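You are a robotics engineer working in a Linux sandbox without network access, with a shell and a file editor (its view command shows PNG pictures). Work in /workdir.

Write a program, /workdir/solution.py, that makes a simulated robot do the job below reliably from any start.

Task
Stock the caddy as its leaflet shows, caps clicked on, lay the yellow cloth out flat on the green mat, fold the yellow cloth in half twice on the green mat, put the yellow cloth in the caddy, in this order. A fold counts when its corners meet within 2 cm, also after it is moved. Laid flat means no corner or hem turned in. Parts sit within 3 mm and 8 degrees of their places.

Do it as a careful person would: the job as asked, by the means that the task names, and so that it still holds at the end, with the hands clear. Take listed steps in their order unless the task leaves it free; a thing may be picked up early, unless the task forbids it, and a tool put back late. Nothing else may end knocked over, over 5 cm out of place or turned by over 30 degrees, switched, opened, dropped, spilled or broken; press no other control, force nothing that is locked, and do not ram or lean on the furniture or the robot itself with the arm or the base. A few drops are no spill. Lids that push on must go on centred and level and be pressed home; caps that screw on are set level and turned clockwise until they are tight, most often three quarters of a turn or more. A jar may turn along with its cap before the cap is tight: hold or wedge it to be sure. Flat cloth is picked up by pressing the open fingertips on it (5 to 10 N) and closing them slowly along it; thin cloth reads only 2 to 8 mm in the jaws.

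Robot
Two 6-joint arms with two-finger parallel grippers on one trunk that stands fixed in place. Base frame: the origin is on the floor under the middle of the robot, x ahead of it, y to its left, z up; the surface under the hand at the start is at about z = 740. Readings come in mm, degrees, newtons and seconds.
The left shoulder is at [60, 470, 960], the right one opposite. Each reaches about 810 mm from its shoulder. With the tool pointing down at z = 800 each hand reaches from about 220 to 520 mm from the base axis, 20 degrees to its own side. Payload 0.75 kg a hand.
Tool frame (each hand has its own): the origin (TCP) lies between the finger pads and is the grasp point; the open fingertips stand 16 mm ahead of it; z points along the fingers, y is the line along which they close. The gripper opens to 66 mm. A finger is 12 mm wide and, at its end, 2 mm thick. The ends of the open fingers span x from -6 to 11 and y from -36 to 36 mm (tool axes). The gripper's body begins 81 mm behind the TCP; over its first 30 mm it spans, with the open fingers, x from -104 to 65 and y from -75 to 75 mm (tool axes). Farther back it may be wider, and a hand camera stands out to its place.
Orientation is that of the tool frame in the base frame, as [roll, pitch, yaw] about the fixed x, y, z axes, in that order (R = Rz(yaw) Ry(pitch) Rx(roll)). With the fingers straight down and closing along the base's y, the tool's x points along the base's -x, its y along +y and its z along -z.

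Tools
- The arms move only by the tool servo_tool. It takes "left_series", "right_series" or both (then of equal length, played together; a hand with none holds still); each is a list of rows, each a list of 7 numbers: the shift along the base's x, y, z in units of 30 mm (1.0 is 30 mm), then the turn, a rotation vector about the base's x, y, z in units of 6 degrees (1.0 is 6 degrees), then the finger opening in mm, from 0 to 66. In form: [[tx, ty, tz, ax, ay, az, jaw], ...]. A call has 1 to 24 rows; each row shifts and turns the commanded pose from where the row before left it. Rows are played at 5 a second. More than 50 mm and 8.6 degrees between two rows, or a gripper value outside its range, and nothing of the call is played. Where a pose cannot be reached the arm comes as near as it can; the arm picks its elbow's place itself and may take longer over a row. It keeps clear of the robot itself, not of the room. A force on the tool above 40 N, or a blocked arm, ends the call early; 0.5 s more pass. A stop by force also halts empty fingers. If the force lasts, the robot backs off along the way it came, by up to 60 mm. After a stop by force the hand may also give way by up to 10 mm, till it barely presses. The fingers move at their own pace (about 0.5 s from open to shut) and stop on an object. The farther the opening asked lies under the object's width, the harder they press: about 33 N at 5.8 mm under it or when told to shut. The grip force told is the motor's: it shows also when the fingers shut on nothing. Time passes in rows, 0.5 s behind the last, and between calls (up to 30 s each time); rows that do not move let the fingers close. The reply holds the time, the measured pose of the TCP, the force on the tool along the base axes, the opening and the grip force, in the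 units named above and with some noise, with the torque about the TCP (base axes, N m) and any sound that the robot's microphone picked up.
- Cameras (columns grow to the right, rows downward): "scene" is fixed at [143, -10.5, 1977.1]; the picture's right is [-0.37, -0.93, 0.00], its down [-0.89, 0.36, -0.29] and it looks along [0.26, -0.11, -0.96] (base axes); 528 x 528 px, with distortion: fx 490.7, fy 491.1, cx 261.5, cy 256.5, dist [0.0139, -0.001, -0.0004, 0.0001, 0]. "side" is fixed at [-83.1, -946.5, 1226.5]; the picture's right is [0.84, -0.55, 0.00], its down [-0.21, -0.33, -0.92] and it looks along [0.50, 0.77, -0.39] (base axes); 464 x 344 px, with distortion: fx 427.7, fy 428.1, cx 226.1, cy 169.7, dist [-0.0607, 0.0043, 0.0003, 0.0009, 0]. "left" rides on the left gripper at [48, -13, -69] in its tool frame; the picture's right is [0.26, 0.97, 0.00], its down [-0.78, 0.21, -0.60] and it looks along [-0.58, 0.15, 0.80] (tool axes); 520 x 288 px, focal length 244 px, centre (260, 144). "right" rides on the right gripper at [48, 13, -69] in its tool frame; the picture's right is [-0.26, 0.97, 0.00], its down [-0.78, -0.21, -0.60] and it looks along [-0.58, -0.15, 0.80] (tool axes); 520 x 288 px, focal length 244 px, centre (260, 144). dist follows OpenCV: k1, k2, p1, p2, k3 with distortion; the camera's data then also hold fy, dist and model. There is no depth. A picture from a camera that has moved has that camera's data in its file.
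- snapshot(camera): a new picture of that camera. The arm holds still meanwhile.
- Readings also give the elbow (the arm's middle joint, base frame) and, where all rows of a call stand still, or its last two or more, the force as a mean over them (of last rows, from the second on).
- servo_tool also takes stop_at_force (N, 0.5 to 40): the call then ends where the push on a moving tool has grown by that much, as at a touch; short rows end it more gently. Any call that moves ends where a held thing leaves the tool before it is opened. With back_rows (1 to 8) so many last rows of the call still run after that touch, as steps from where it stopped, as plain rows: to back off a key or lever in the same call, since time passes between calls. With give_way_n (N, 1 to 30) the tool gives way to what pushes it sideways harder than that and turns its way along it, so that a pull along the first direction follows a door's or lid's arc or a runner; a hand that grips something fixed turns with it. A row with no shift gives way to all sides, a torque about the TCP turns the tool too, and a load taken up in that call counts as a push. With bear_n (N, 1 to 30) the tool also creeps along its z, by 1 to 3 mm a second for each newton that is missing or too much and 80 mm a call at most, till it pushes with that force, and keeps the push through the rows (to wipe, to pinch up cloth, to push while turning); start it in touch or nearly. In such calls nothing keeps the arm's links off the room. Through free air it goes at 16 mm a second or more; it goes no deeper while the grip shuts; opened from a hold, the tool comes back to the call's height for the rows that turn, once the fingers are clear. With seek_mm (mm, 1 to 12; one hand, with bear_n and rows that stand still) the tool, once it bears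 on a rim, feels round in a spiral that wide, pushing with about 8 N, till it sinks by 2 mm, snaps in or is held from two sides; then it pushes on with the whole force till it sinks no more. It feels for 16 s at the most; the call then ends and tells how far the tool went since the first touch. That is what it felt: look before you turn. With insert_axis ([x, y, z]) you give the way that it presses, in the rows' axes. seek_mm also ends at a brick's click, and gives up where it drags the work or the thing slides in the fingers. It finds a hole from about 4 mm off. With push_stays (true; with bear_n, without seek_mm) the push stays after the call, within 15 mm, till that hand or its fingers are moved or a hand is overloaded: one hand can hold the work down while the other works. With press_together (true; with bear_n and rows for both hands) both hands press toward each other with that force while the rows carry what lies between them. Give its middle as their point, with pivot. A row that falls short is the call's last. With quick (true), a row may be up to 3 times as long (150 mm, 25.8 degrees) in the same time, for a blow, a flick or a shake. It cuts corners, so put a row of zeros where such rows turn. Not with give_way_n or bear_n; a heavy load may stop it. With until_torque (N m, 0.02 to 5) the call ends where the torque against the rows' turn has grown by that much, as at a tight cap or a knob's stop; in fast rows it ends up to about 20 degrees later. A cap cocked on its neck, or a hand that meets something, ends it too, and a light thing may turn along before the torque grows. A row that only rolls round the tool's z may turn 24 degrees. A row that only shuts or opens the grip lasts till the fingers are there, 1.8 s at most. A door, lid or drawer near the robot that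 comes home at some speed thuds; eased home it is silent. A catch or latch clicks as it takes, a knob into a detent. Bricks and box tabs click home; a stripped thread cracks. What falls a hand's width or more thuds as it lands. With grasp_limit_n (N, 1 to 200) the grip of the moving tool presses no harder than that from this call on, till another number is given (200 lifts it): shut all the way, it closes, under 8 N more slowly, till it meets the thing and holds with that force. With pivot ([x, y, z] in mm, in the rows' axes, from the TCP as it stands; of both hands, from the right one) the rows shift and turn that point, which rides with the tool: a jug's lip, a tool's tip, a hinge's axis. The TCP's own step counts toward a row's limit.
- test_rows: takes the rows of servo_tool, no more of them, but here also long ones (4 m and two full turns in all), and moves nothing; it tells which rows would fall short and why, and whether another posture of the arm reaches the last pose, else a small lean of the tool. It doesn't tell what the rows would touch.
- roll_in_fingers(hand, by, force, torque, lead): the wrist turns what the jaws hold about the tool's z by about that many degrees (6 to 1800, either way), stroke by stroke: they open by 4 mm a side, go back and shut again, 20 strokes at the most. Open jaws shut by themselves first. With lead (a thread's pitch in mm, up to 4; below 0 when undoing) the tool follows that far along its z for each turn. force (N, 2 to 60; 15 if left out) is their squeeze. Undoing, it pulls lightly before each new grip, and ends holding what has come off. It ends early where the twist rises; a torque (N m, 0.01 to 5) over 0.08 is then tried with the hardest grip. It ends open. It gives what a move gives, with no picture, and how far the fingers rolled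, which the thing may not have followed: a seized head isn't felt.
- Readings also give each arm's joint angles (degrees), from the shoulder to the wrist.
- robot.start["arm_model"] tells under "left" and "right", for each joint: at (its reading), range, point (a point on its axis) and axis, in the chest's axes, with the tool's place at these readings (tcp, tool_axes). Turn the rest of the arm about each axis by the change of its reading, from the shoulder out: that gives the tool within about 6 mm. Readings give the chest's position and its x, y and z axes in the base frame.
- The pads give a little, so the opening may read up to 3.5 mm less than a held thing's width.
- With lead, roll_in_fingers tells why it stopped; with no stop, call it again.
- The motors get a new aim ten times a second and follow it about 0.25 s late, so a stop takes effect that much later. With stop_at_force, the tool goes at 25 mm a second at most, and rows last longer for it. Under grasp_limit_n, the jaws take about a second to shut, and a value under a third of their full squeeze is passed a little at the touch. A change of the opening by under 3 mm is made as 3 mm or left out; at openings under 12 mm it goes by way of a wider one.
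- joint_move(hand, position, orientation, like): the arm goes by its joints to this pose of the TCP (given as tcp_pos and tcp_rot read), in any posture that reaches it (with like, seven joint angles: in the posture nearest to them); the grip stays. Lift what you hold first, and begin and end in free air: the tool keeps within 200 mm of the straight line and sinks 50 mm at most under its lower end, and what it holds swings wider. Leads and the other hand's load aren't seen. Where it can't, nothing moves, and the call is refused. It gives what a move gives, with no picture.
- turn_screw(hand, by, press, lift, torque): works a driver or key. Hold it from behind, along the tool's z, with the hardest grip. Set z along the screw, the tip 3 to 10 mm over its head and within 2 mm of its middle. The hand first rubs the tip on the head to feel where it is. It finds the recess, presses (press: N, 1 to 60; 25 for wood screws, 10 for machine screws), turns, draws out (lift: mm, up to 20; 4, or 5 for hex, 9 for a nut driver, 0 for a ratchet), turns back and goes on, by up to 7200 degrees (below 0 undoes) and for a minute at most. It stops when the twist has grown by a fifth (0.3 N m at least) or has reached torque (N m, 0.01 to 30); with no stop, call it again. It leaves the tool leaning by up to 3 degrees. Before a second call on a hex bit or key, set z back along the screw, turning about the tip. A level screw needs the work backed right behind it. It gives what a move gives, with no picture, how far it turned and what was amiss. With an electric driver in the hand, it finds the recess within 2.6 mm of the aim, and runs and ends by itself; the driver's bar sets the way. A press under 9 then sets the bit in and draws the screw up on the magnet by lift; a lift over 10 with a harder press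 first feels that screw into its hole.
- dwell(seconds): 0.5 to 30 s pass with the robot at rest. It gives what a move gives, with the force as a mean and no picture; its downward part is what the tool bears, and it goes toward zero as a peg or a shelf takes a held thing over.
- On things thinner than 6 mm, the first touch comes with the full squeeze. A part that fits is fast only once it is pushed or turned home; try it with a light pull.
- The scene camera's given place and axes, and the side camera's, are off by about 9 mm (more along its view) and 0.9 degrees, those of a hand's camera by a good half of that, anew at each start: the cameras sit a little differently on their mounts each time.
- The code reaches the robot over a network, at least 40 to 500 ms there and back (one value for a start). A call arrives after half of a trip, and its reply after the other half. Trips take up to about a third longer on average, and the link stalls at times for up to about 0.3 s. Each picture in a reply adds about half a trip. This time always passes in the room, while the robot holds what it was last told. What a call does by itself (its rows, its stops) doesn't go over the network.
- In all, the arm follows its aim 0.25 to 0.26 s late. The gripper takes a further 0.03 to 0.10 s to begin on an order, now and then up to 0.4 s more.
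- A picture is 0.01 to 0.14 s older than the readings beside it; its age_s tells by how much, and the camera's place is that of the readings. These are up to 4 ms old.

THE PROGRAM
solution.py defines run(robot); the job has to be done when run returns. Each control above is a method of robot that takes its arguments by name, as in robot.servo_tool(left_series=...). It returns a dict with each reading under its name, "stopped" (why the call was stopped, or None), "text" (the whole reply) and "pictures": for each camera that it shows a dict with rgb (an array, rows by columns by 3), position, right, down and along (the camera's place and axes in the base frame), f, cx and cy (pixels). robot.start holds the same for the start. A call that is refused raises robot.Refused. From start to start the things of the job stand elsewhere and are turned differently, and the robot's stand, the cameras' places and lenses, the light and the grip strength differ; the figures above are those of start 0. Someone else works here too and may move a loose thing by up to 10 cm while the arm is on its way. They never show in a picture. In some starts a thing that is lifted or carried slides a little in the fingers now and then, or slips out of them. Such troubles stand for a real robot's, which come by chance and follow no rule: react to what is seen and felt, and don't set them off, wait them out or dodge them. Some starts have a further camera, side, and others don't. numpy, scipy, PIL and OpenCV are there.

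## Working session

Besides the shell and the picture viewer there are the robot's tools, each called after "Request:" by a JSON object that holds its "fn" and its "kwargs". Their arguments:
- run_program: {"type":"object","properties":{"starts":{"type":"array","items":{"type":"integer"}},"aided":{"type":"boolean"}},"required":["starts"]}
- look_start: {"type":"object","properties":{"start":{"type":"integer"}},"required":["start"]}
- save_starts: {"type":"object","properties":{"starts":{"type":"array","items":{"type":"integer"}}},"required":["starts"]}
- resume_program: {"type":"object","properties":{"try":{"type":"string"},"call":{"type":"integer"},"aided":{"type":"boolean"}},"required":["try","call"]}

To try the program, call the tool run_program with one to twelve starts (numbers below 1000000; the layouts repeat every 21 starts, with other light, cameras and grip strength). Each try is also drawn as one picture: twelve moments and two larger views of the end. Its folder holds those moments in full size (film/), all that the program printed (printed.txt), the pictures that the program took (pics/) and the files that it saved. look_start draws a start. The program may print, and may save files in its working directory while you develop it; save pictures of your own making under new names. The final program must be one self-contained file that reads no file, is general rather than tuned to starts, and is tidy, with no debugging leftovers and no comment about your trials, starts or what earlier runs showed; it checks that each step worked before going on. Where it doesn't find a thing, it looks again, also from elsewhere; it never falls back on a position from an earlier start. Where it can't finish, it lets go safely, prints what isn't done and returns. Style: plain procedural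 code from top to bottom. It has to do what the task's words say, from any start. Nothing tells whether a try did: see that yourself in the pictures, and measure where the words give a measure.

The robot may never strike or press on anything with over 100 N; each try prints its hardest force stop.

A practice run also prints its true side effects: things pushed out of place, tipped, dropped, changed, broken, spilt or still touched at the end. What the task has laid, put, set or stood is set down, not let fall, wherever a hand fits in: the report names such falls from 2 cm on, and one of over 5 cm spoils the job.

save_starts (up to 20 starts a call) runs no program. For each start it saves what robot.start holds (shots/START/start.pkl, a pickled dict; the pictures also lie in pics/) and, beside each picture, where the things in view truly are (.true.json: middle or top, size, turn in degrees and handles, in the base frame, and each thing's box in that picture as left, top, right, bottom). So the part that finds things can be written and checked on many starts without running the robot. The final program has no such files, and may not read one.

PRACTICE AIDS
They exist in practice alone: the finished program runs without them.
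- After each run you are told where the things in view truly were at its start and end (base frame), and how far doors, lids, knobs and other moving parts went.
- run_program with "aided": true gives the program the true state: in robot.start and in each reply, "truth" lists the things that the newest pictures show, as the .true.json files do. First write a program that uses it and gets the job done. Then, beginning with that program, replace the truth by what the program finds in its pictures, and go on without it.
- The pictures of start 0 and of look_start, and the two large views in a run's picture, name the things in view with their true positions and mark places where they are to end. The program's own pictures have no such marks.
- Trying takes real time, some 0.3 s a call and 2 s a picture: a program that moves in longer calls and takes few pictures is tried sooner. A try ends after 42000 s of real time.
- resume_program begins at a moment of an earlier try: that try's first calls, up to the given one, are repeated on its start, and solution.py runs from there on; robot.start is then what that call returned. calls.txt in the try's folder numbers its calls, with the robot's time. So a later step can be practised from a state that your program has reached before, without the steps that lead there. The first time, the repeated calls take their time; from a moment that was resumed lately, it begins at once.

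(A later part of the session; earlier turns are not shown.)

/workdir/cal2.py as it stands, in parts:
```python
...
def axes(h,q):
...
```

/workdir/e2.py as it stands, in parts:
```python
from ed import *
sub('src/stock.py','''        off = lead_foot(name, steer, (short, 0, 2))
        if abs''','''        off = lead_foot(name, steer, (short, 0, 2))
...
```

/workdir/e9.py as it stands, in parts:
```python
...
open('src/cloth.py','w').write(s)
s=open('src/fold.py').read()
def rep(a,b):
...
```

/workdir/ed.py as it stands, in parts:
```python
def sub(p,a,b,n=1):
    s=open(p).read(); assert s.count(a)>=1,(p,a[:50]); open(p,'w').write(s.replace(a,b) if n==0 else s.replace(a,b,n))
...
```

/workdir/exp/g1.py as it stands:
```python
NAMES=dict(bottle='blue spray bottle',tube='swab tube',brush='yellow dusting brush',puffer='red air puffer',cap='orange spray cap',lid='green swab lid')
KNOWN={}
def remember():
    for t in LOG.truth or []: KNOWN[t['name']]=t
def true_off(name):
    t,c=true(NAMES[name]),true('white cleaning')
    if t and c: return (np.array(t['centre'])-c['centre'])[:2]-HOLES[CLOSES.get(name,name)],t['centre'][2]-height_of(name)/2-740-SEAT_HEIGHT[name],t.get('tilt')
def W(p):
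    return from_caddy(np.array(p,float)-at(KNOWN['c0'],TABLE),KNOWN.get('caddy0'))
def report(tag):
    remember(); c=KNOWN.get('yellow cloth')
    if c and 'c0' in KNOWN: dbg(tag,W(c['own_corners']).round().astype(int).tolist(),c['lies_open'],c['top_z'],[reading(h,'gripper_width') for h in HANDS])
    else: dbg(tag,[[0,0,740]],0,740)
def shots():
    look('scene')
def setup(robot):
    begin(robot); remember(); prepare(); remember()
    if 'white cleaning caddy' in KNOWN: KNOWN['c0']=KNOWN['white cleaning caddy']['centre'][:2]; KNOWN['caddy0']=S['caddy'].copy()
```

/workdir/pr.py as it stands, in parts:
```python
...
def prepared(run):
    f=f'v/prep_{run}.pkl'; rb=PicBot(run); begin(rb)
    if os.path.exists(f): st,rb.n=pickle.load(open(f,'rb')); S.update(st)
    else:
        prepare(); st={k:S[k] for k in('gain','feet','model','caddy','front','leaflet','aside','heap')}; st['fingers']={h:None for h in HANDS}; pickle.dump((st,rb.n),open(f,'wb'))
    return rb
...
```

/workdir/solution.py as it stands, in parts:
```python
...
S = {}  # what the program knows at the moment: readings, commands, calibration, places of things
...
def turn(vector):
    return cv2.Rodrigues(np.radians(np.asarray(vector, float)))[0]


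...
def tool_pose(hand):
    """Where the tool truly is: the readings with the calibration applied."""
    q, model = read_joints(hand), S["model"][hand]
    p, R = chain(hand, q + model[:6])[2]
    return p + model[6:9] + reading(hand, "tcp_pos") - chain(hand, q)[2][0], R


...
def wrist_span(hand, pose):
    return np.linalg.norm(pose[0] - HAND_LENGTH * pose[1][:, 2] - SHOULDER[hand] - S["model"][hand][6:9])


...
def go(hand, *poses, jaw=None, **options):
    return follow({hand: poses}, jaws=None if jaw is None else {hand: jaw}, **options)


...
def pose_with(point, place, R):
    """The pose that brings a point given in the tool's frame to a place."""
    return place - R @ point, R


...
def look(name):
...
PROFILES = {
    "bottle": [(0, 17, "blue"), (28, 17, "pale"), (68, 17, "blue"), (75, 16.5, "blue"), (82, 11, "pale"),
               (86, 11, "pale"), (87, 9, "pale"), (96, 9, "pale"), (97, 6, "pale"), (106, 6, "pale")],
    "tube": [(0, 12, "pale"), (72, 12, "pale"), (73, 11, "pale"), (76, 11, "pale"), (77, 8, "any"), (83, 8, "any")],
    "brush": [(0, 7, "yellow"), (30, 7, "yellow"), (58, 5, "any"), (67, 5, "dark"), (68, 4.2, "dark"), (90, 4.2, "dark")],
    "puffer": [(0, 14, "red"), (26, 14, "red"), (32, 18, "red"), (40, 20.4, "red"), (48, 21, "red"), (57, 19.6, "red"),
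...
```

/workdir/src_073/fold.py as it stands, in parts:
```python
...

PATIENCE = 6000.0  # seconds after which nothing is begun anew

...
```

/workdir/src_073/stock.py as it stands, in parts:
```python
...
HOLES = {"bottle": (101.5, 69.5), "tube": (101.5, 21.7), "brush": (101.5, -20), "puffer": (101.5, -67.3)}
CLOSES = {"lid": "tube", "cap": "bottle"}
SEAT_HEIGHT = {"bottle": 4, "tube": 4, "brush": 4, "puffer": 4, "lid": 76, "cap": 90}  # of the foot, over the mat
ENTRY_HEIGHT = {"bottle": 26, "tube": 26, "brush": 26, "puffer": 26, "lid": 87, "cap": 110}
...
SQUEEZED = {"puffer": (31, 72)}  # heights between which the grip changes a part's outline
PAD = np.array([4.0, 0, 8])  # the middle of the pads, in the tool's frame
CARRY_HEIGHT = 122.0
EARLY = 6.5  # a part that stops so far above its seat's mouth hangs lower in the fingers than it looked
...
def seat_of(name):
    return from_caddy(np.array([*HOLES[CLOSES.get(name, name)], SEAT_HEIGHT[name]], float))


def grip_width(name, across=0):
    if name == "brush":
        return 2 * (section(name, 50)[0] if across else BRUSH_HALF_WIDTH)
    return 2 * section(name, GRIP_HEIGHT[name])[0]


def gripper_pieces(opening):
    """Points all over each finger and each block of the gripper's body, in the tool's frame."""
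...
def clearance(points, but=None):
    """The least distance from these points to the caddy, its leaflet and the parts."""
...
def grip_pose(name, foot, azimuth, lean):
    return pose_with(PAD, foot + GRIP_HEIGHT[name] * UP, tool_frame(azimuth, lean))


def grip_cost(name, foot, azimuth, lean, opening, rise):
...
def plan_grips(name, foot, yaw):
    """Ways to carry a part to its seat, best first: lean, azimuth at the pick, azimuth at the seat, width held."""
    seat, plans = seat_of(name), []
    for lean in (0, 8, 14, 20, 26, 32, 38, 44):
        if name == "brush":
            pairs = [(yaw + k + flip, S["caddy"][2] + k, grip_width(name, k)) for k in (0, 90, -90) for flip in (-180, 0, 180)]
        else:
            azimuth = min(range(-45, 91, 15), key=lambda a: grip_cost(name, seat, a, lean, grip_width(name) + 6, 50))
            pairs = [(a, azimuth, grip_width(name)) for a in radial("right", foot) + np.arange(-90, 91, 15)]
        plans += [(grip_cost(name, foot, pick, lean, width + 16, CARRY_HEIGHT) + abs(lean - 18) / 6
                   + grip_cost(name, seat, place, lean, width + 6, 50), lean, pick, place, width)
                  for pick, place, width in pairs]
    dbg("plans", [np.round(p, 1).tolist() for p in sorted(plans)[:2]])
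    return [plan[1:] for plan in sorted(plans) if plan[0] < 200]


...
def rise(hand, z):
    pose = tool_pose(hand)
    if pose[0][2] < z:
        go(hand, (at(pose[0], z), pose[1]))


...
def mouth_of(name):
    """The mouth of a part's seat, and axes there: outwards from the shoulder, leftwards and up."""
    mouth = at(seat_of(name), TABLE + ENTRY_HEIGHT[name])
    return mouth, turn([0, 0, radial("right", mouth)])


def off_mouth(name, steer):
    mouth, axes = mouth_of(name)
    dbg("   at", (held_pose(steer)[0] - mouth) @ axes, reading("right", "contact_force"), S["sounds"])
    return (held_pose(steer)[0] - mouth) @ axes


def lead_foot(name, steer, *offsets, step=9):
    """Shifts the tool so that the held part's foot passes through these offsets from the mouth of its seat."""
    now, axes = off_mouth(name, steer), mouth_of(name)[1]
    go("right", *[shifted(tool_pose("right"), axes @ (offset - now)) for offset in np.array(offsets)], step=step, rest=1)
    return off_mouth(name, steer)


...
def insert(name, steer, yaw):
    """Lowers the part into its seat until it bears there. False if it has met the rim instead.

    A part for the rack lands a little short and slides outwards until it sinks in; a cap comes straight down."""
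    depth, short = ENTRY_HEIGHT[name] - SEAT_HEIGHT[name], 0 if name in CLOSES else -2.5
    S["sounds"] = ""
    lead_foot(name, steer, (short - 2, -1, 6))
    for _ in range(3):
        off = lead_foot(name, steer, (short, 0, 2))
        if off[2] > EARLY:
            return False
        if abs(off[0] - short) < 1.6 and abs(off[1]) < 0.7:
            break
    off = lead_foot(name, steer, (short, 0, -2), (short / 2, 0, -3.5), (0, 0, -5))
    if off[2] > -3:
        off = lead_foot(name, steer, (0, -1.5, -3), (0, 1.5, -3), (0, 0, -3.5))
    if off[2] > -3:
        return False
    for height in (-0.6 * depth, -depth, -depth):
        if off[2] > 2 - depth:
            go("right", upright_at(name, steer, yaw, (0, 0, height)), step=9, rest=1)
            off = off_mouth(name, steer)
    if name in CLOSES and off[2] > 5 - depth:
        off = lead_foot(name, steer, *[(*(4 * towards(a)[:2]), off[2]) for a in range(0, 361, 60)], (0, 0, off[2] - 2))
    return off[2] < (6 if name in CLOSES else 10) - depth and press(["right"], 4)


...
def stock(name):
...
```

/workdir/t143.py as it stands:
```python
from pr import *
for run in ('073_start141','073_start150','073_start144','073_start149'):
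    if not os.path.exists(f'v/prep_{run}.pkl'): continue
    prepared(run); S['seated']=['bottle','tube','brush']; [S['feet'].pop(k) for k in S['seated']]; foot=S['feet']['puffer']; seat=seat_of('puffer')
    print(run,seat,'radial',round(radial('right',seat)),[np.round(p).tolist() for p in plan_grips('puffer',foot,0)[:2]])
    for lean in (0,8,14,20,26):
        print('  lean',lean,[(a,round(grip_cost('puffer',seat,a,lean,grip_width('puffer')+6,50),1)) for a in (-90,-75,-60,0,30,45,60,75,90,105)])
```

Request:
{"fn": "run_program", "kwargs": {"starts": [128,129,130,133,134,137,139,141,142,144,148,150], "aided": true}}

```text
start 128: the program ran to its end; ended at 353 s after 235 calls; force stops 0; side effects: clean blower is still touched; picture: runs/075_start128/film.png
truly, at the start (base frame, mm): blue spray bottle middle [427.0, 68.0, 793.0], turned 163.0 degrees; swab tube middle [472.0, -370.0, 781.0], turned -32.0 degrees; yellow dusting brush middle [280.0, -174.0, 785.0], turned -78.0 degrees; red air puffer middle [368.0, -4.0, 796.0], turned 71.0 degrees; orange spray cap middle [292.0, -382.0, 752.0], turned -180.0 degrees; green swab lid middle [316.0, -304.0, 748.0], turned 39.0 degrees; yellow cloth middle [538.0, 10.0, 758.0], its own corners [[502.0, 43.0, 741.0], [480.0, -34.0, 747.0], [645.0, -58.0, 741.0], [556.0, 65.0, 741.0]], 24% lying open; green mat top [574.0, 65.0, 740.0], turned -90.0 degrees; caddy top [471.0, -210.0, 744.0], turned -90.0 degrees; white cleaning caddy middle [500.0, -210.0, 754.0], turned -90.0 degrees
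truly, at the end (base frame, mm): blue spray bottle middle [427.0, 68.0, 793.0], turned 163.0 degrees; swab tube middle [472.0, -370.0, 781.0], turned -32.0 degrees; yellow dusting brush middle [280.0, -174.0, 785.0], turned -78.0 degrees; red air puffer middle [597.0, -282.0, 842.0], turned 58.0 degrees; orange spray cap middle [292.0, -382.0, 752.0], turned -180.0 degrees; green swab lid middle [316.0, -304.0, 748.0], turned 39.0 degrees; yellow cloth middle [538.0, 10.0, 758.0], its own corners [[502.0, 43.0, 741.0], [480.0, -34.0, 747.0], [645.0, -58.0, 741.0], [556.0, 65.0, 741.0]], 24% lying open; green mat top [574.0, 65.0, 740.0], turned -90.0 degrees; caddy top [466.0, -210.0, 744.0], turned -92.0 degrees; white cleaning caddy middle [495.0, -211.0, 754.0], turned -92.0 degrees; caddy leaflet middle [767.0, -165.0, 873.0], turned -94.0 degrees; finned aluminium block middle [447.0, -548.0, 757.0], turned -86.0 degrees; brass thumb nut middle [357.0, -520.0, 750.0], turned -90.0 degrees; brass thumb nut middle [357.0, -576.0, 750.0], turned -90.0 degrees; burnt processor middle [262.0, -533.0, 755.0], turned -90.0 degrees; pink chip rest middle [262.0, -533.0, 746.0], turned -90.0 degrees
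[46 79s] az0 15 lean 20
[235 352s] A0t5 B0t0 C0t6 D1t1 A2t1 B0t1 C0t7 D1t1 A1t1 B1t2 C1t1 D1t1

start 129: the program ran to its end; ended at 279 s after 234 calls; force stops 0; side effects: clean blower is still touched; picture: runs/075_start129/film.png
truly, at the start (base frame, mm): blue spray bottle middle [374.0, -201.0, 793.0], turned 73.0 degrees; swab tube middle [353.0, -400.0, 781.0], turned -75.0 degrees; yellow dusting brush middle [367.0, -288.0, 785.0], turned -96.0 degrees; red air puffer middle [504.0, -71.0, 796.0], turned 70.0 degrees; orange spray cap middle [372.0, 80.0, 752.0], turned 139.0 degrees; green swab lid middle [482.0, -410.0, 748.0], turned -130.0 degrees; yellow cloth middle [565.0, 8.0, 758.0], its own corners [[520.0, 42.0, 741.0], [475.0, -22.0, 754.0], [668.0, -53.0, 741.0], [560.0, 66.0, 755.0]], 27% lying open; green mat top [624.0, 15.0, 740.0], turned -90.0 degrees; caddy top [521.0, -260.0, 744.0], turned -90.0 degrees; white cleaning caddy middle [550.0, -260.0, 754.0], turned -90.0 degrees
truly, at the end (base frame, mm): blue spray bottle middle [374.0, -201.0, 793.0], turned 73.0 degrees; swab tube middle [353.0, -400.0, 781.0], turned -75.0 degrees; yellow dusting brush middle [367.0, -288.0, 785.0], turned -96.0 degrees; red air puffer middle [643.0, -326.0, 833.0], turned 109.0 degrees; orange spray cap middle [372.0, 80.0, 752.0], turned 139.0 degrees; green swab lid middle [482.0, -410.0, 748.0], turned -130.0 degrees; yellow cloth middle [565.0, 8.0, 758.0], its own corners [[520.0, 42.0, 741.0], [475.0, -22.0, 754.0], [668.0, -53.0, 741.0], [560.0, 66.0, 755.0]], 27% lying open; green mat top [624.0, 15.0, 740.0], turned -90.0 degrees; caddy top [515.0, -258.0, 744.0], turned -91.0 degrees; white cleaning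 caddy middle [544.0, -258.0, 754.0], turned -91.0 degrees; caddy leaflet middle [821.0, -229.0, 873.0], turned -93.0 degrees; finned aluminium block middle [497.0, -598.0, 757.0], turned -86.0 degrees; brass thumb nut middle [407.0, -570.0, 750.0], turned -90.0 degrees; brass thumb nut middle [407.0, -626.0, 750.0], turned -90.0 degrees; burnt processor middle [312.0, -583.0, 755.0], turned -90.0 degrees; pink chip rest middle [312.0, -583.0, 746.0], turned -90.0 degrees
[46 62s] az0 15 lean 19
[234 279s] C2!t1 D2t1 A2t1 B0t2 C0t6 D1t1 A1t1 B0t2 C0t7 D1t1 A1t2 B0t1

start 130: the program ran to its end; ended at 321 s after 261 calls; force stops 0; side effects: clean blower is still touched; picture: runs/075_start130/film.png
truly, at the start (base frame, mm): blue spray bottle middle [310.0, -376.0, 793.0], turned -63.0 degrees; swab tube middle [397.0, -416.0, 781.0], turned -2.0 degrees; yellow dusting brush middle [303.0, -288.0, 785.0], turned -66.0 degrees; red air puffer middle [411.0, -2.0, 796.0], turned -20.0 degrees; orange spray cap middle [307.0, -137.0, 752.0], turned -124.0 degrees; green swab lid middle [477.0, -122.0, 748.0], turned -169.0 degrees; yellow cloth middle [511.0, -10.0, 758.0], its own corners [[455.0, 13.0, 743.0], [451.0, -64.0, 746.0], [619.0, -69.0, 741.0], [525.0, 52.0, 741.0]], 24% lying open; green mat top [574.0, 15.0, 740.0], turned -90.0 degrees; caddy top [471.0, -260.0, 744.0], turned -90.0 degrees; white cleaning caddy middle [500.0, -260.0, 754.0], turned -90.0 degrees; brass thumb nut middle [357.0, -570.0, 750.0], turned -90.0 degrees; caddy leaflet middle [774.0, -210.0, 873.0], turned -90.0 degrees; burnt processor middle [262.0, -583.0, 755.0], turned -90.0 degrees
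truly, at the end (base frame, mm): blue spray bottle middle [310.0, -376.0, 793.0], turned -63.0 degrees; swab tube middle [397.0, -416.0, 781.0], turned -2.0 degrees; yellow dusting brush middle [303.0, -288.0, 785.0], turned -66.0 degrees; red air puffer middle [598.0, -330.0, 842.0], turned -35.0 degrees; orange spray cap middle [307.0, -137.0, 752.0], turned -124.0 degrees; green swab lid middle [477.0, -122.0, 748.0], turned -169.0 degrees; yellow cloth middle [511.0, -10.0, 758.0], its own corners [[455.0, 13.0, 743.0], [451.0, -64.0, 746.0], [619.0, -69.0, 741.0], [525.0, 52.0, 741.0]], 24% lying open; green mat top [574.0, 15.0, 740.0], turned -90.0 degrees; caddy top [468.0, -261.0, 744.0], turned -91.0 degrees; white cleaning caddy middle [497.0, -261.0, 754.0], turned -91.0 degrees; caddy leaflet middle [774.0, -210.0, 873.0], turned -90.0 degrees; finned aluminium block middle [447.0, -598.0, 757.0], turned -86.0 degrees; brass thumb nut middle [357.0, -570.0, 750.0], turned -90.0 degrees; burnt processor middle [262.0, -583.0, 755.0], turned -90.0 degrees; pink chip rest middle [262.0, -583.0, 746.0], turned -90.0 degrees
[46 67s] az0 15 lean 19
[261 321s] A0t5 B1t3 C0t11 D1t1 A2t1 B0t1 C1t1 D2t1 A2t1 B1t1 C1t1 D2t2

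start 133: the program ran to its end; ended at 350 s after 267 calls; force stops 0; side effects: clean blower is still touched; picture: runs/075_start133/film.png
truly, at the start (base frame, mm): blue spray bottle middle [301.0, -373.0, 793.0], turned -42.0 degrees; swab tube middle [459.0, -466.0, 781.0], turned 52.0 degrees; yellow dusting brush middle [287.0, -252.0, 785.0], turned -84.0 degrees; red air puffer middle [358.0, 7.0, 796.0], turned 175.0 degrees; orange spray cap middle [387.0, -417.0, 752.0], turned 33.0 degrees; green swab lid middle [330.0, -227.0, 748.0], turned -19.0 degrees; yellow cloth middle [488.0, 7.0, 757.0], its own corners [[452.0, 72.0, 741.0], [431.0, -51.0, 750.0], [536.0, -78.0, 741.0], [547.0, 57.0, 741.0]], 30% lying open; green mat top [574.0, 16.0, 740.0], turned -90.0 degrees; caddy top [471.0, -260.0, 744.0], turned -90.0 degrees; white cleaning caddy middle [500.0, -260.0, 754.0], turned -90.0 degrees; caddy leaflet middle [775.0, -227.0, 873.0], turned -90.0 degrees; brass thumb nut middle [357.0, -570.0, 750.0], turned -90.0 degrees; finned aluminium block middle [447.0, -598.0, 757.0], turned -86.0 degrees; burnt processor middle [262.0, -583.0, 755.0], turned -90.0 degrees; pink chip rest middle [262.0, -583.0, 746.0], turned -90.0 degrees
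truly, at the end (base frame, mm): blue spray bottle middle [301.0, -373.0, 793.0], turned -42.0 degrees; swab tube middle [459.0, -466.0, 781.0], turned 52.0 degrees; yellow dusting brush middle [287.0, -252.0, 785.0], turned -84.0 degrees; red air puffer middle [597.0, -334.0, 844.0], turned 171.0 degrees; orange spray cap middle [387.0, -417.0, 752.0], turned 33.0 degrees; green swab lid middle [330.0, -227.0, 748.0], turned -19.0 degrees; yellow cloth middle [488.0, 7.0, 757.0], its own corners [[452.0, 72.0, 741.0], [431.0, -51.0, 750.0], [536.0, -78.0, 741.0], [547.0, 57.0, 741.0]], 30% lying open; green mat top [574.0, 16.0, 740.0], turned -90.0 degrees; caddy top [466.0, -260.0, 744.0], turned -92.0 degrees; white cleaning caddy middle [495.0, -261.0, 754.0], turned -92.0 degrees; caddy leaflet middle [775.0, -227.0, 873.0], turned -90.0 degrees; finned aluminium block middle [447.0, -598.0, 757.0], turned -86.0 degrees; brass thumb nut middle [357.0, -570.0, 750.0], turned -90.0 degrees; burnt processor middle [262.0, -583.0, 755.0], turned -90.0 degrees; pink chip rest middle [262.0, -583.0, 746.0], turned -90.0 degrees
[46 71s] az0 15 lean 19
[267 349s] A1t2 B1t2 C2t1 D1t0 A0t3 B2t1 C1t1 D1t1 A1t1 B1t1 C1t1 D1t1

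start 134: the program ran to its end; ended at 259 s after 237 calls; force stops 0; side effects: clean blower is still touched; picture: runs/075_start134/film.png
truly, at the start (base frame, mm): blue spray bottle middle [303.0, -392.0, 793.0], turned -68.0 degrees; swab tube middle [377.0, -478.0, 781.0], turned 148.0 degrees; yellow dusting brush middle [289.0, -313.0, 785.0], turned -108.0 degrees; red air puffer middle [421.0, -72.0, 796.0], turned 39.0 degrees; orange spray cap middle [476.0, -424.0, 752.0], turned -19.0 degrees; green swab lid middle [325.0, -156.0, 748.0], turned -5.0 degrees; yellow cloth middle [438.0, 36.0, 756.0], its own corners [[408.0, 75.0, 741.0], [354.0, 34.0, 748.0], [512.0, -74.0, 741.0], [478.0, 84.0, 746.0]], 26% lying open; green mat top [574.0, 15.0, 740.0], turned -90.0 degrees; caddy top [471.0, -260.0, 744.0], turned -90.0 degrees; white cleaning caddy middle [500.0, -260.0, 754.0], turned -90.0 degrees; brass thumb nut middle [357.0, -570.0, 750.0], turned -90.0 degrees; finned aluminium block middle [447.0, -598.0, 757.0], turned -86.0 degrees; caddy leaflet middle [773.0, -244.0, 873.0], turned -91.0 degrees; burnt processor middle [262.0, -583.0, 755.0], turned -90.0 degrees; brass thumb nut middle [357.0, -626.0, 750.0], turned -90.0 degrees; pink chip rest middle [262.0, -583.0, 746.0], turned -90.0 degrees
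truly, at the end (base frame, mm): blue spray bottle middle [303.0, -392.0, 793.0], turned -68.0 degrees; swab tube middle [377.0, -478.0, 781.0], turned 148.0 degrees; yellow dusting brush middle [289.0, -313.0, 785.0], turned -108.0 degrees; red air puffer middle [599.0, -329.0, 849.0], turned 67.0 degrees; orange spray cap middle [476.0, -424.0, 752.0], turned -19.0 degrees; green swab lid middle [325.0, -156.0, 748.0], turned -5.0 degrees; yellow cloth middle [438.0, 36.0, 756.0], its own corners [[408.0, 75.0, 741.0], [354.0, 34.0, 748.0], [512.0, -74.0, 741.0], [478.0, 84.0, 746.0]], 26% lying open; green mat top [574.0, 15.0, 740.0], turned -90.0 degrees; caddy top [467.0, -260.0, 744.0], turned -91.0 degrees; white cleaning caddy middle [496.0, -260.0, 754.0], turned -91.0 degrees; caddy leaflet middle [773.0, -244.0, 873.0], turned -91.0 degrees; finned aluminium block middle [447.0, -598.0, 757.0], turned -86.0 degrees; brass thumb nut middle [357.0, -570.0, 750.0], turned -90.0 degrees; brass thumb nut middle [357.0, -626.0, 750.0], turned -90.0 degrees; burnt processor middle [262.0, -583.0, 755.0], turned -90.0 degrees; pink chip rest middle [262.0, -583.0, 746.0], turned -90.0 degrees
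[50 64s] az0 15 lean 20
[237 259s] C1t1 D1t2 A1t1 B0t0 C0t7 D1t1 A0t5 B0t1 C0t7 D1t1 A0t7 B1t3

start 137: the program ran to its end; ended at 291 s after 270 calls; force stops 0; side effects: clean blower is still touched; picture: runs/075_start137/film.png
truly, at the start (base frame, mm): blue spray bottle middle [450.0, 74.0, 793.0], turned 150.0 degrees; swab tube middle [314.0, -292.0, 781.0], turned -127.0 degrees; yellow dusting brush middle [338.0, -154.0, 785.0], turned -86.0 degrees; red air puffer middle [304.0, -84.0, 796.0], turned 10.0 degrees; orange spray cap middle [395.0, -321.0, 752.0], turned 42.0 degrees; green swab lid middle [393.0, -373.0, 748.0], turned -87.0 degrees; yellow cloth middle [474.0, 16.0, 760.0], its own corners [[421.0, 87.0, 741.0], [416.0, -20.0, 741.0], [573.0, -9.0, 741.0], [467.0, 85.0, 751.0]], 26% lying open; green mat top [574.0, 115.0, 740.0], turned -90.0 degrees; caddy top [471.0, -160.0, 744.0], turned -90.0 degrees; white cleaning caddy middle [500.0, -160.0, 754.0], turned -90.0 degrees
truly, at the end (base frame, mm): blue spray bottle middle [450.0, 74.0, 793.0], turned 150.0 degrees; swab tube middle [314.0, -292.0, 781.0], turned -127.0 degrees; yellow dusting brush middle [338.0, -154.0, 785.0], turned -86.0 degrees; red air puffer middle [602.0, -231.0, 847.0], turned 40.0 degrees; orange spray cap middle [395.0, -321.0, 752.0], turned 42.0 degrees; green swab lid middle [393.0, -373.0, 748.0], turned -87.0 degrees; yellow cloth middle [474.0, 16.0, 760.0], its own corners [[421.0, 87.0, 741.0], [416.0, -20.0, 741.0], [573.0, -9.0, 741.0], [467.0, 85.0, 751.0]], 27% lying open; green mat top [574.0, 115.0, 740.0], turned -90.0 degrees; caddy top [469.0, -161.0, 744.0], turned -91.0 degrees; white cleaning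 caddy middle [498.0, -162.0, 754.0], turned -91.0 degrees; caddy leaflet middle [775.0, -113.0, 873.0], turned -90.0 degrees; finned aluminium block middle [447.0, -498.0, 757.0], turned -86.0 degrees; brass thumb nut middle [357.0, -470.0, 750.0], turned -90.0 degrees; brass thumb nut middle [357.0, -526.0, 750.0], turned -90.0 degrees; burnt processor middle [262.0, -483.0, 755.0], turned -90.0 degrees; pink chip rest middle [262.0, -483.0, 746.0], turned -90.0 degrees
[46 60s] az0 30 lean 13
[270 291s] C2t2 D1t2 A1t3 B0t2 C1t3 D1t2 A1t3 B1t2 C0t10 D1t3 A1t2 B1t2

start 139: the program ran to its end; ended at 293 s after 243 calls; force stops 0; side effects: clean blower is still touched; picture: runs/075_start139/film.png
truly, at the start (base frame, mm): blue spray bottle middle [504.0, 34.0, 793.0], turned 24.0 degrees; swab tube middle [326.0, -223.0, 781.0], turned 152.0 degrees; yellow dusting brush middle [424.0, -403.0, 785.0], turned -61.0 degrees; red air puffer middle [382.0, -82.0, 796.0], turned 68.0 degrees; orange spray cap middle [317.0, -281.0, 752.0], turned 94.0 degrees; green swab lid middle [374.0, -415.0, 748.0], turned -58.0 degrees; yellow cloth middle [426.0, 8.0, 758.0], its own corners [[401.0, 60.0, 741.0], [340.0, 4.0, 748.0], [508.0, -81.0, 741.0], [476.0, 65.0, 763.0]], 27% lying open; green mat top [574.0, 16.0, 740.0], turned -90.0 degrees; caddy top [471.0, -260.0, 744.0], turned -90.0 degrees; white cleaning caddy middle [500.0, -260.0, 754.0], turned -90.0 degrees; caddy leaflet middle [753.0, -246.0, 873.0], turned -90.0 degrees; brass thumb nut middle [357.0, -570.0, 750.0], turned -90.0 degrees
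truly, at the end (base frame, mm): blue spray bottle middle [504.0, 34.0, 793.0], turned 24.0 degrees; swab tube middle [326.0, -223.0, 781.0], turned 152.0 degrees; yellow dusting brush middle [424.0, -403.0, 785.0], turned -61.0 degrees; red air puffer middle [593.0, -331.0, 845.0], turned 91.0 degrees; orange spray cap middle [317.0, -281.0, 752.0], turned 94.0 degrees; green swab lid middle [374.0, -415.0, 748.0], turned -58.0 degrees; yellow cloth middle [426.0, 8.0, 758.0], its own corners [[401.0, 60.0, 741.0], [340.0, 4.0, 748.0], [508.0, -81.0, 741.0], [476.0, 65.0, 763.0]], 27% lying open; green mat top [574.0, 16.0, 740.0], turned -90.0 degrees; caddy top [466.0, -259.0, 744.0], turned -91.0 degrees; white cleaning caddy middle [495.0, -259.0, 754.0], turned -91.0 degrees; caddy leaflet middle [753.0, -246.0, 873.0], turned -90.0 degrees; finned aluminium block middle [447.0, -598.0, 757.0], turned -86.0 degrees; brass thumb nut middle [357.0, -570.0, 750.0], turned -90.0 degrees; brass thumb nut middle [357.0, -626.0, 750.0], turned -90.0 degrees; burnt processor middle [262.0, -583.0, 755.0], turned -90.0 degrees; pink chip rest middle [262.0, -583.0, 746.0], turned -90.0 degrees
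[46 64s] az0 15 lean 14
[243 293s] C1t1 D1t1 A1t2 B0t0 C1t1 D1t1 A1t2 B0t1 C2t1 D0t9 A2t1 B0t4

start 141: the program ran to its end; ended at 303 s after 254 calls; force stops 0; side effects: clean blower is still touched; picture: runs/075_start141/film.png
truly, at the start (base frame, mm): blue spray bottle middle [283.0, -411.0, 793.0], turned 3.0 degrees; swab tube middle [311.0, -313.0, 781.0], turned 9.0 degrees; yellow dusting brush middle [306.0, -249.0, 785.0], turned -104.0 degrees; red air puffer middle [370.0, 14.0, 796.0], turned -150.0 degrees; orange spray cap middle [453.0, -416.0, 752.0], turned -160.0 degrees; green swab lid middle [318.0, -465.0, 748.0], turned 35.0 degrees; yellow cloth middle [495.0, -28.0, 756.0], its own corners [[451.0, 11.0, 741.0], [421.0, -64.0, 752.0], [611.0, -95.0, 741.0], [497.0, 40.0, 741.0]], 27% lying open; green mat top [574.0, 15.0, 740.0], turned -90.0 degrees; caddy top [471.0, -260.0, 744.0], turned -90.0 degrees; white cleaning caddy middle [500.0, -260.0, 754.0], turned -90.0 degrees; caddy leaflet middle [767.0, -177.0, 873.0], turned -90.0 degrees
truly, at the end (base frame, mm): blue spray bottle middle [283.0, -411.0, 793.0], turned 3.0 degrees; swab tube middle [311.0, -313.0, 781.0], turned 9.0 degrees; yellow dusting brush middle [306.0, -249.0, 785.0], turned -104.0 degrees; red air puffer middle [593.0, -328.0, 848.0], turned -134.0 degrees; orange spray cap middle [453.0, -416.0, 752.0], turned -160.0 degrees; green swab lid middle [318.0, -465.0, 748.0], turned 35.0 degrees; yellow cloth middle [495.0, -28.0, 756.0], its own corners [[451.0, 11.0, 741.0], [421.0, -64.0, 752.0], [611.0, -95.0, 741.0], [497.0, 40.0, 741.0]], 27% lying open; green mat top [574.0, 15.0, 740.0], turned -90.0 degrees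; caddy top [465.0, -258.0, 744.0], turned -91.0 degrees; white cleaning caddy middle [494.0, -259.0, 754.0], turned -91.0 degrees; caddy leaflet middle [767.0, -177.0, 873.0], turned -90.0 degrees; finned aluminium block middle [447.0, -598.0, 757.0], turned -86.0 degrees; brass thumb nut middle [357.0, -570.0, 750.0], turned -90.0 degrees; brass thumb nut middle [357.0, -626.0, 750.0], turned -90.0 degrees; burnt processor middle [262.0, -583.0, 755.0], turned -90.0 degrees; pink chip rest middle [262.0, -583.0, 746.0], turned -90.0 degrees
[46 63s] az0 15 lean 20
[254 303s] D1t2 A1t2 B1t2 C1t1 D0t10 A0t6 B0t3 C1t2 D1t1 A0t3 B1t1 C2t6

start 142: the program ran to its end; ended at 429 s after 281 calls; force stops 0; side effects: clean blower is still touched; picture: runs/075_start142/film.png
truly, at the start (base frame, mm): blue spray bottle middle [402.0, 65.0, 793.0], turned -27.0 degrees; swab tube middle [342.0, -444.0, 781.0], turned -171.0 degrees; yellow dusting brush middle [293.0, -222.0, 785.0], turned -125.0 degrees; red air puffer middle [281.0, -431.0, 796.0], turned -151.0 degrees; orange spray cap middle [311.0, -95.0, 752.0], turned -60.0 degrees; green swab lid middle [319.0, -294.0, 748.0], turned 33.0 degrees; yellow cloth middle [491.0, -20.0, 756.0], its own corners [[432.0, 7.0, 741.0], [425.0, -73.0, 742.0], [623.0, -31.0, 741.0], [476.0, 47.0, 742.0]], 28% lying open; green mat top [574.0, 15.0, 740.0], turned -90.0 degrees; caddy top [471.0, -260.0, 744.0], turned -90.0 degrees; white cleaning caddy middle [500.0, -260.0, 754.0], turned -90.0 degrees
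truly, at the end (base frame, mm): blue spray bottle middle [402.0, 65.0, 793.0], turned -27.0 degrees; swab tube middle [342.0, -444.0, 781.0], turned -171.0 degrees; yellow dusting brush middle [293.0, -222.0, 785.0], turned -125.0 degrees; red air puffer middle [596.0, -331.0, 851.0], turned -5.0 degrees; orange spray cap middle [311.0, -95.0, 752.0], turned -60.0 degrees; green swab lid middle [319.0, -294.0, 748.0], turned 33.0 degrees; yellow cloth middle [491.0, -20.0, 756.0], its own corners [[432.0, 7.0, 741.0], [425.0, -73.0, 742.0], [623.0, -31.0, 741.0], [476.0, 47.0, 742.0]], 28% lying open; green mat top [574.0, 15.0, 740.0], turned -90.0 degrees; caddy top [466.0, -261.0, 744.0], turned -92.0 degrees; white cleaning caddy middle [495.0, -261.0, 754.0], turned -92.0 degrees; caddy leaflet middle [768.0, -162.0, 873.0], turned -90.0 degrees; finned aluminium block middle [447.0, -598.0, 757.0], turned -86.0 degrees; brass thumb nut middle [357.0, -570.0, 750.0], turned -90.0 degrees; brass thumb nut middle [357.0, -626.0, 750.0], turned -90.0 degrees; burnt processor middle [262.0, -583.0, 755.0], turned -90.0 degrees; pink chip rest middle [262.0, -583.0, 746.0], turned -90.0 degrees
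[46 81s] az0 15 lean 14
[281 429s] C1t1 D1t1 A1t0 B1t1 C1t0 D1t2 A1t1 B2t1 C1t2 D1t1 A1t1 B1t0

start 144: the program ran to its end; ended at 374 s after 249 calls; force stops 0; side effects: clean blower is still touched; picture: runs/075_start144/film.png
truly, at the start (base frame, mm): blue spray bottle middle [466.0, -27.0, 793.0], turned 22.0 degrees; swab tube middle [385.0, -477.0, 781.0], turned -22.0 degrees; yellow dusting brush middle [287.0, -259.0, 785.0], turned -76.0 degrees; red air puffer middle [412.0, -110.0, 796.0], turned 126.0 degrees; orange spray cap middle [299.0, -171.0, 752.0], turned -25.0 degrees; green swab lid middle [335.0, -219.0, 748.0], turned 173.0 degrees; yellow cloth middle [546.0, -69.0, 759.0], its own corners [[502.0, -43.0, 741.0], [471.0, -114.0, 748.0], [657.0, -108.0, 741.0], [576.0, 3.0, 759.0]], 24% lying open; green mat top [574.0, -35.0, 740.0], turned -90.0 degrees; caddy top [471.0, -310.0, 744.0], turned -90.0 degrees; white cleaning caddy middle [500.0, -310.0, 754.0], turned -90.0 degrees; caddy leaflet middle [781.0, -257.0, 873.0], turned -89.0 degrees
truly, at the end (base frame, mm): blue spray bottle middle [466.0, -27.0, 793.0], turned 22.0 degrees; swab tube middle [385.0, -477.0, 781.0], turned -22.0 degrees; yellow dusting brush middle [287.0, -259.0, 785.0], turned -76.0 degrees; red air puffer middle [589.0, -380.0, 837.0], turned 153.0 degrees; orange spray cap middle [299.0, -171.0, 752.0], turned -25.0 degrees; green swab lid middle [335.0, -219.0, 748.0], turned 173.0 degrees; yellow cloth middle [546.0, -69.0, 759.0], its own corners [[502.0, -43.0, 741.0], [471.0, -114.0, 748.0], [657.0, -108.0, 741.0], [576.0, 3.0, 759.0]], 24% lying open; green mat top [574.0, -35.0, 740.0], turned -90.0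 degrees; caddy top [463.0, -308.0, 744.0], turned -92.0 degrees; white cleaning caddy middle [492.0, -309.0, 754.0], turned -92.0 degrees; caddy leaflet middle [781.0, -257.0, 873.0], turned -89.0 degrees; finned aluminium block middle [447.0, -648.0, 757.0], turned -86.0 degrees; brass thumb nut middle [357.0, -620.0, 750.0], turned -90.0 degrees; burnt processor middle [262.0, -633.0, 755.0], turned -90.0 degrees; pink chip rest middle [262.0, -633.0, 746.0], turned -90.0 degrees
[46 77s] az0 15 lean 19
[249 374s] C1t2 D1t0 A1t1 B1t1 C2t1 D1t1 A0t3 B0t0 C1t1 D2t1 A0t3 B0t3

start 148: the program ran to its end; ended at 270 s after 260 calls; force stops 0; side effects: clean blower is still touched; picture: runs/075_start148/film.png
truly, at the start (base frame, mm): blue spray bottle middle [412.0, -444.0, 793.0], turned 9.0 degrees; swab tube middle [510.0, -413.0, 781.0], turned 136.0 degrees; yellow dusting brush middle [323.0, -205.0, 785.0], turned -73.0 degrees; red air puffer middle [404.0, 41.0, 796.0], turned -85.0 degrees; orange spray cap middle [329.0, -28.0, 752.0], turned -75.0 degrees; green swab lid middle [328.0, -149.0, 748.0], turned 165.0 degrees; yellow cloth middle [509.0, -32.0, 756.0], its own corners [[458.0, 3.0, 741.0], [438.0, -77.0, 749.0], [621.0, -75.0, 741.0], [522.0, 33.0, 741.0]], 27% lying open; green mat top [574.0, 16.0, 740.0], turned -90.0 degrees; caddy top [471.0, -260.0, 744.0], turned -90.0 degrees; white cleaning caddy middle [500.0, -260.0, 754.0], turned -90.0 degrees; caddy leaflet middle [750.0, -194.0, 873.0], turned -90.0 degrees; brass thumb nut middle [357.0, -570.0, 750.0], turned -90.0 degrees
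truly, at the end (base frame, mm): blue spray bottle middle [412.0, -444.0, 793.0], turned 9.0 degrees; swab tube middle [510.0, -413.0, 781.0], turned 136.0 degrees; yellow dusting brush middle [323.0, -205.0, 785.0], turned -73.0 degrees; red air puffer middle [599.0, -331.0, 840.0], turned -69.0 degrees; orange spray cap middle [329.0, -28.0, 752.0], turned -75.0 degrees; green swab lid middle [328.0, -149.0, 748.0], turned 165.0 degrees; yellow cloth middle [509.0, -32.0, 756.0], its own corners [[458.0, 3.0, 741.0], [438.0, -77.0, 749.0], [621.0, -75.0, 741.0], [522.0, 33.0, 741.0]], 27% lying open; green mat top [574.0, 16.0, 740.0], turned -90.0 degrees; caddy top [468.0, -259.0, 744.0], turned -91.0 degrees; white cleaning caddy middle [497.0, -260.0, 754.0], turned -91.0 degrees; caddy leaflet middle [750.0, -194.0, 873.0], turned -90.0 degrees; finned aluminium block middle [447.0, -598.0, 757.0], turned -86.0 degrees; brass thumb nut middle [357.0, -570.0, 750.0], turned -90.0 degrees; brass thumb nut middle [357.0, -626.0, 750.0], turned -90.0 degrees; burnt processor middle [262.0, -583.0, 755.0], turned -90.0 degrees; pink chip rest middle [262.0, -583.0, 746.0], turned -90.0 degrees
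[46 57s] az0 15 lean 19
[260 270s] D0t11 A1t2 B1t2 C1t1 D1t0 A0t7 B1t2 C0t4 D1t2 A1t2 B2t0 C1t1

start 150: the program ran to its end; ended at 255 s after 229 calls; force stops 0; side effects: clean blower is still touched; picture: runs/075_start150/film.png
truly, at the start (base frame, mm): blue spray bottle middle [374.0, -201.0, 793.0], turned 73.0 degrees; swab tube middle [353.0, -400.0, 781.0], turned -75.0 degrees; yellow dusting brush middle [367.0, -288.0, 785.0], turned -96.0 degrees; red air puffer middle [504.0, -71.0, 796.0], turned 70.0 degrees; orange spray cap middle [372.0, 80.0, 752.0], turned 139.0 degrees; green swab lid middle [482.0, -410.0, 748.0], turned -130.0 degrees; yellow cloth middle [565.0, 8.0, 758.0], its own corners [[520.0, 42.0, 741.0], [475.0, -22.0, 754.0], [668.0, -53.0, 741.0], [560.0, 66.0, 755.0]], 27% lying open; green mat top [624.0, 15.0, 740.0], turned -90.0 degrees; caddy top [521.0, -260.0, 744.0], turned -90.0 degrees; white cleaning caddy middle [550.0, -260.0, 754.0], turned -90.0 degrees
truly, at the end (base frame, mm): blue spray bottle middle [374.0, -201.0, 793.0], turned 73.0 degrees; swab tube middle [353.0, -400.0, 781.0], turned -75.0 degrees; yellow dusting brush middle [367.0, -288.0, 785.0], turned -96.0 degrees; red air puffer middle [640.0, -331.0, 837.0], turned 108.0 degrees; orange spray cap middle [372.0, 80.0, 752.0], turned 139.0 degrees; green swab lid middle [482.0, -410.0, 748.0], turned -130.0 degrees; yellow cloth middle [565.0, 8.0, 758.0], its own corners [[520.0, 42.0, 741.0], [475.0, -22.0, 754.0], [668.0, -53.0, 741.0], [560.0, 66.0, 755.0]], 27% lying open; green mat top [624.0, 15.0, 740.0], turned -90.0 degrees; caddy top [513.0, -259.0, 744.0], turned -92.0 degrees; white cleaning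 caddy middle [542.0, -260.0, 754.0], turned -92.0 degrees; caddy leaflet middle [821.0, -229.0, 873.0], turned -93.0 degrees; finned aluminium block middle [497.0, -598.0, 757.0], turned -86.0 degrees; brass thumb nut middle [407.0, -570.0, 750.0], turned -90.0 degrees; brass thumb nut middle [407.0, -626.0, 750.0], turned -90.0 degrees; burnt processor middle [312.0, -583.0, 755.0], turned -90.0 degrees; pink chip rest middle [312.0, -583.0, 746.0], turned -90.0 degrees
[46 57s] az0 15 lean 20
[229 255s] C0t6 D1t2 A0t5 B1t3 C1!t5 D1t1 A0t4 B0t1 C1t3 D0t13 A1t5 B0t3
```

```bash
cd /workdir && cat > e10.py <<'E'
from ed import *
sub('src/stock.py','''    A part for the rack lands a little short and slides outwards until it sinks in; a cap comes straight down."""
    depth, short = ENTRY_HEIGHT[name] - SEAT_HEIGHT[name], 0 if name in CLOSES else -2.5
    S["sounds"] = ""
    lead_foot(name, steer, (short - 2, -1, 6))
    for _ in range(3):
        off = lead_foot(name, steer, (short, 0, 2))
        if off[2] > EARLY:
            return False
        if abs(off[0] - short) < 1.6 and abs(off[1]) < 0.7:
            break
    off = lead_foot(name, steer, (short, 0, -2), (short / 2, 0, -3.5), (0, 0, -5))
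''','''    A part for the rack lands a little short and slides outwards until it sinks in; a cap comes straight down.
    A soft part would swivel in the fingers rather than slide on the rim, so it is tilted and dips in edge first."""
    (mouth, axes), depth = mouth_of(name), ENTRY_HEIGHT[name] - SEAT_HEIGHT[name]
    if name in SQUEEZED:
        lean, slide_in = 6, [(-3.5, 0, -1), (-2, 0, -2), (-0.5, 0, -3), (1, 0, -4), (1, 0, -5.5)]
    else:
        lean, slide_in = 0, [(x * (name in HOLES), 0, z) for x, z in ((-2.5, -2), (-1.25, -3.5), (0, -5))]
    short, dip, S["sounds"] = slide_in[0][0], lean / 4, ""
    go("right", pose_with(steer[0], mouth + axes @ [short - 2, -1, 6 + dip], turn(lean * axes[:, 1]) @ tool_pose("right")[1]),
       step=9, rest=1)
    for _ in range(3):
        off = lead_foot(name, steer, (short, 0, 2 + dip))
        if off[2] > EARLY + dip:
            return False
        if abs(off[0] - short) < 1.6 and abs(off[1]) < 0.7:
            break
    off = lead_foot(name, steer, *slide_in)
''')
sub('src/fold.py','PATIENCE = 6000.0','PATIENCE = 7000.0')
E
python3 e10.py && cat > t144.py <<'E'
from pr import *
for run in ('073_start141','073_start150','073_start144','073_start149'):
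    prepared(run); S['seated']=['bottle','tube','brush']; [S['feet'].pop(k) for k in S['seated']]; foot=S['feet'].pop('puffer'); seat=seat_of('puffer'); mouth,axes=mouth_of('puffer')
    for lean in (14,20,26):
      for az in (45,60):
        p,R=grip_pose('puffer',seat,az,lean); held=(seat-p)@R; out=[]
        for t,o,w in ((0,(0,0,-22),35),(0,(0,0,-5),35),(6,(1,0,-5.5),35),(3,(0,0,-10),35)):
            p2,R2=pose_with(held,mouth+axes@np.array(o),turn(t*axes[:,1])@R); out.append((round(float(clearance(np.vstack(gripper_pieces(w))@R2.T+p2,'puffer')),1),round(float(wrist_span('right',(p2,R2))))))
        print(run[-3:],lean,az,out)
E
timeout 100 python3 t144.py
cat > exp/h3.py <<'E'
def run(robot):
    setup(robot)
    real=globals()['insert']; out=[]
    def counted(name,*a):
        r=real(name,*a); out.append(name[:2]+str(int(bool(r)))); return r
    globals()['insert']=counted
    for name in PROFILES:
        try: stock(name)
        except Stuck as e: print(e)
    rise("right", 930); look('scene'); print(' '.join(out))
E
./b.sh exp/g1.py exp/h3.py
```

```text
141 14 45 [(8.2, 517), (9.2, 518), (1.0, 546), (5.3, 531)]
141 14 60 [(13.5, 525), (16.2, 526), (10.5, 554), (12.9, 539)]
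141 20 45 [(12.5, 499), (12.6, 500), (5.7, 528), (8.6, 513)]
141 20 60 [(16.4, 511), (19.7, 512), (13.7, 539), (17.0, 525)]
141 26 45 [(15.2, 482), (15.2, 483), (7.8, 510), (12.0, 495)]
141 26 60 [(16.2, 497), (21.5, 499), (16.7, 525), (19.8, 511)]
150 14 45 [(8.0, 574), (9.1, 575), (0.7, 603), (5.2, 588)]
150 14 60 [(13.5, 581), (16.1, 583), (10.2, 610), (12.9, 596)]
150 20 45 [(12.4, 556), (12.4, 557), (5.7, 584), (8.5, 570)]
150 20 60 [(16.4, 568), (19.7, 569), (13.7, 596), (17.0, 582)]
150 26 45 [(15.1, 539), (15.1, 540), (7.8, 567), (11.9, 552)]
150 26 60 [(16.2, 555), (21.4, 556), (16.7, 582), (19.7, 568)]
144 14 45 [(8.0, 526), (9.0, 528), (0.3, 556), (5.3, 541)]
144 14 60 [(13.4, 535), (16.1, 536), (9.9, 564), (13.2, 549)]
144 20 45 [(12.3, 510), (12.4, 511), (6.0, 538), (8.6, 524)]
144 20 60 [(16.4, 522), (19.6, 524), (14.0, 551), (17.3, 536)]
144 26 45 [(15.1, 494), (15.1, 495), (8.2, 521), (12.0, 507)]
144 26 60 [(16.2, 511), (21.4, 512), (17.1, 538), (19.9, 524)]
149 14 45 [(8.4, 531), (9.4, 532), (1.7, 560), (5.3, 545)]
149 14 60 [(13.6, 538), (16.2, 539), (10.4, 567), (12.6, 552)]
149 20 45 [(12.7, 512), (12.7, 513), (5.4, 541), (8.6, 526)]
149 20 60 [(16.4, 522), (19.8, 524), (13.5, 551), (16.7, 536)]
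149 26 45 [(15.3, 494), (15.3, 495), (7.5, 522), (12.0, 507)]
149 26 60 [(16.2, 508), (21.5, 509), (16.4, 535), (19.7, 521)]
undefined _STATE in restore
duplicates []
```

```bash
cd /workdir && cat > e11.py <<'E'
from ed import *
f='src/stock.py'
sub(f,'''PAD = np.array''','''ENTRY_TILT = {"puffer": 6}  # degrees by which a soft part leans outwards as it enters its hole
PAD = np.array''')
sub(f,'''    for lean in (0, 8, 14, 20, 26, 32, 38, 44):
        if name == "brush":''','''    for lean in (0, 8, 14, 20, 26, 32, 38, 44):
        entering = lean - ENTRY_TILT.get(name, 0)
        if name == "brush":''')
sub(f,'''grip_cost(name, seat, a, lean, grip_width(name) + 6, 50))''','''grip_cost(name, seat, a, entering, grip_width(name) + 6, 50))''')
sub(f,'''grip_cost(name, seat, place, lean, width + 6, 50)''','''grip_cost(name, seat, place, entering, width + 6, 50)''')
sub(f,'''    (mouth, axes), depth = mouth_of(name), ENTRY_HEIGHT[name] - SEAT_HEIGHT[name]
    if name in SQUEEZED:
        lean, slide_in = 6, [(-3.5, 0, -1), (-2, 0, -2), (-0.5, 0, -3), (1, 0, -4), (1, 0, -5.5)]
    else:
        lean, slide_in = 0, [(x * (name in HOLES), 0, z) for x, z in ((-2.5, -2), (-1.25, -3.5), (0, -5))]
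''','''    mouth, axes = mouth_of(name)
    depth, lean = ENTRY_HEIGHT[name] - SEAT_HEIGHT[name], ENTRY_TILT.get(name, 0)
    if lean:
        slide_in = [(-3.5, 0, -1), (-2, 0, -2), (-0.5, 0, -3), (1, 0, -4), (1, 0, -5.5)]
    else:
        slide_in = [(x * (name in HOLES), 0, z) for x, z in ((-2.5, -2), (-1.25, -3.5), (0, -5))]
''')
E
python3 e11.py && timeout 100 python3 t143.py | grep radial; ./b.sh exp/g1.py exp/h3.py
```

```text
073_start141 [ 595.8 -325.8  744. ] radial 15 [[20.0, 58.0, 45.0, 41.0], [20.0, 43.0, 45.0, 41.0]]
073_start150 [ 652.8 -320.   744. ] radial 14 [[26.0, 42.0, 45.0, 41.0], [26.0, 27.0, 45.0, 41.0]]
073_start144 [ 613.1 -369.2  744. ] radial 10 [[20.0, 45.0, 45.0, 41.0], [20.0, 30.0, 45.0, 41.0]]
073_start149 [ 597.4 -278.1  744. ] radial 20 [[20.0, 57.0, 45.0, 41.0], [20.0, 42.0, 45.0, 41.0]]
undefined _STATE in restore
duplicates []
```

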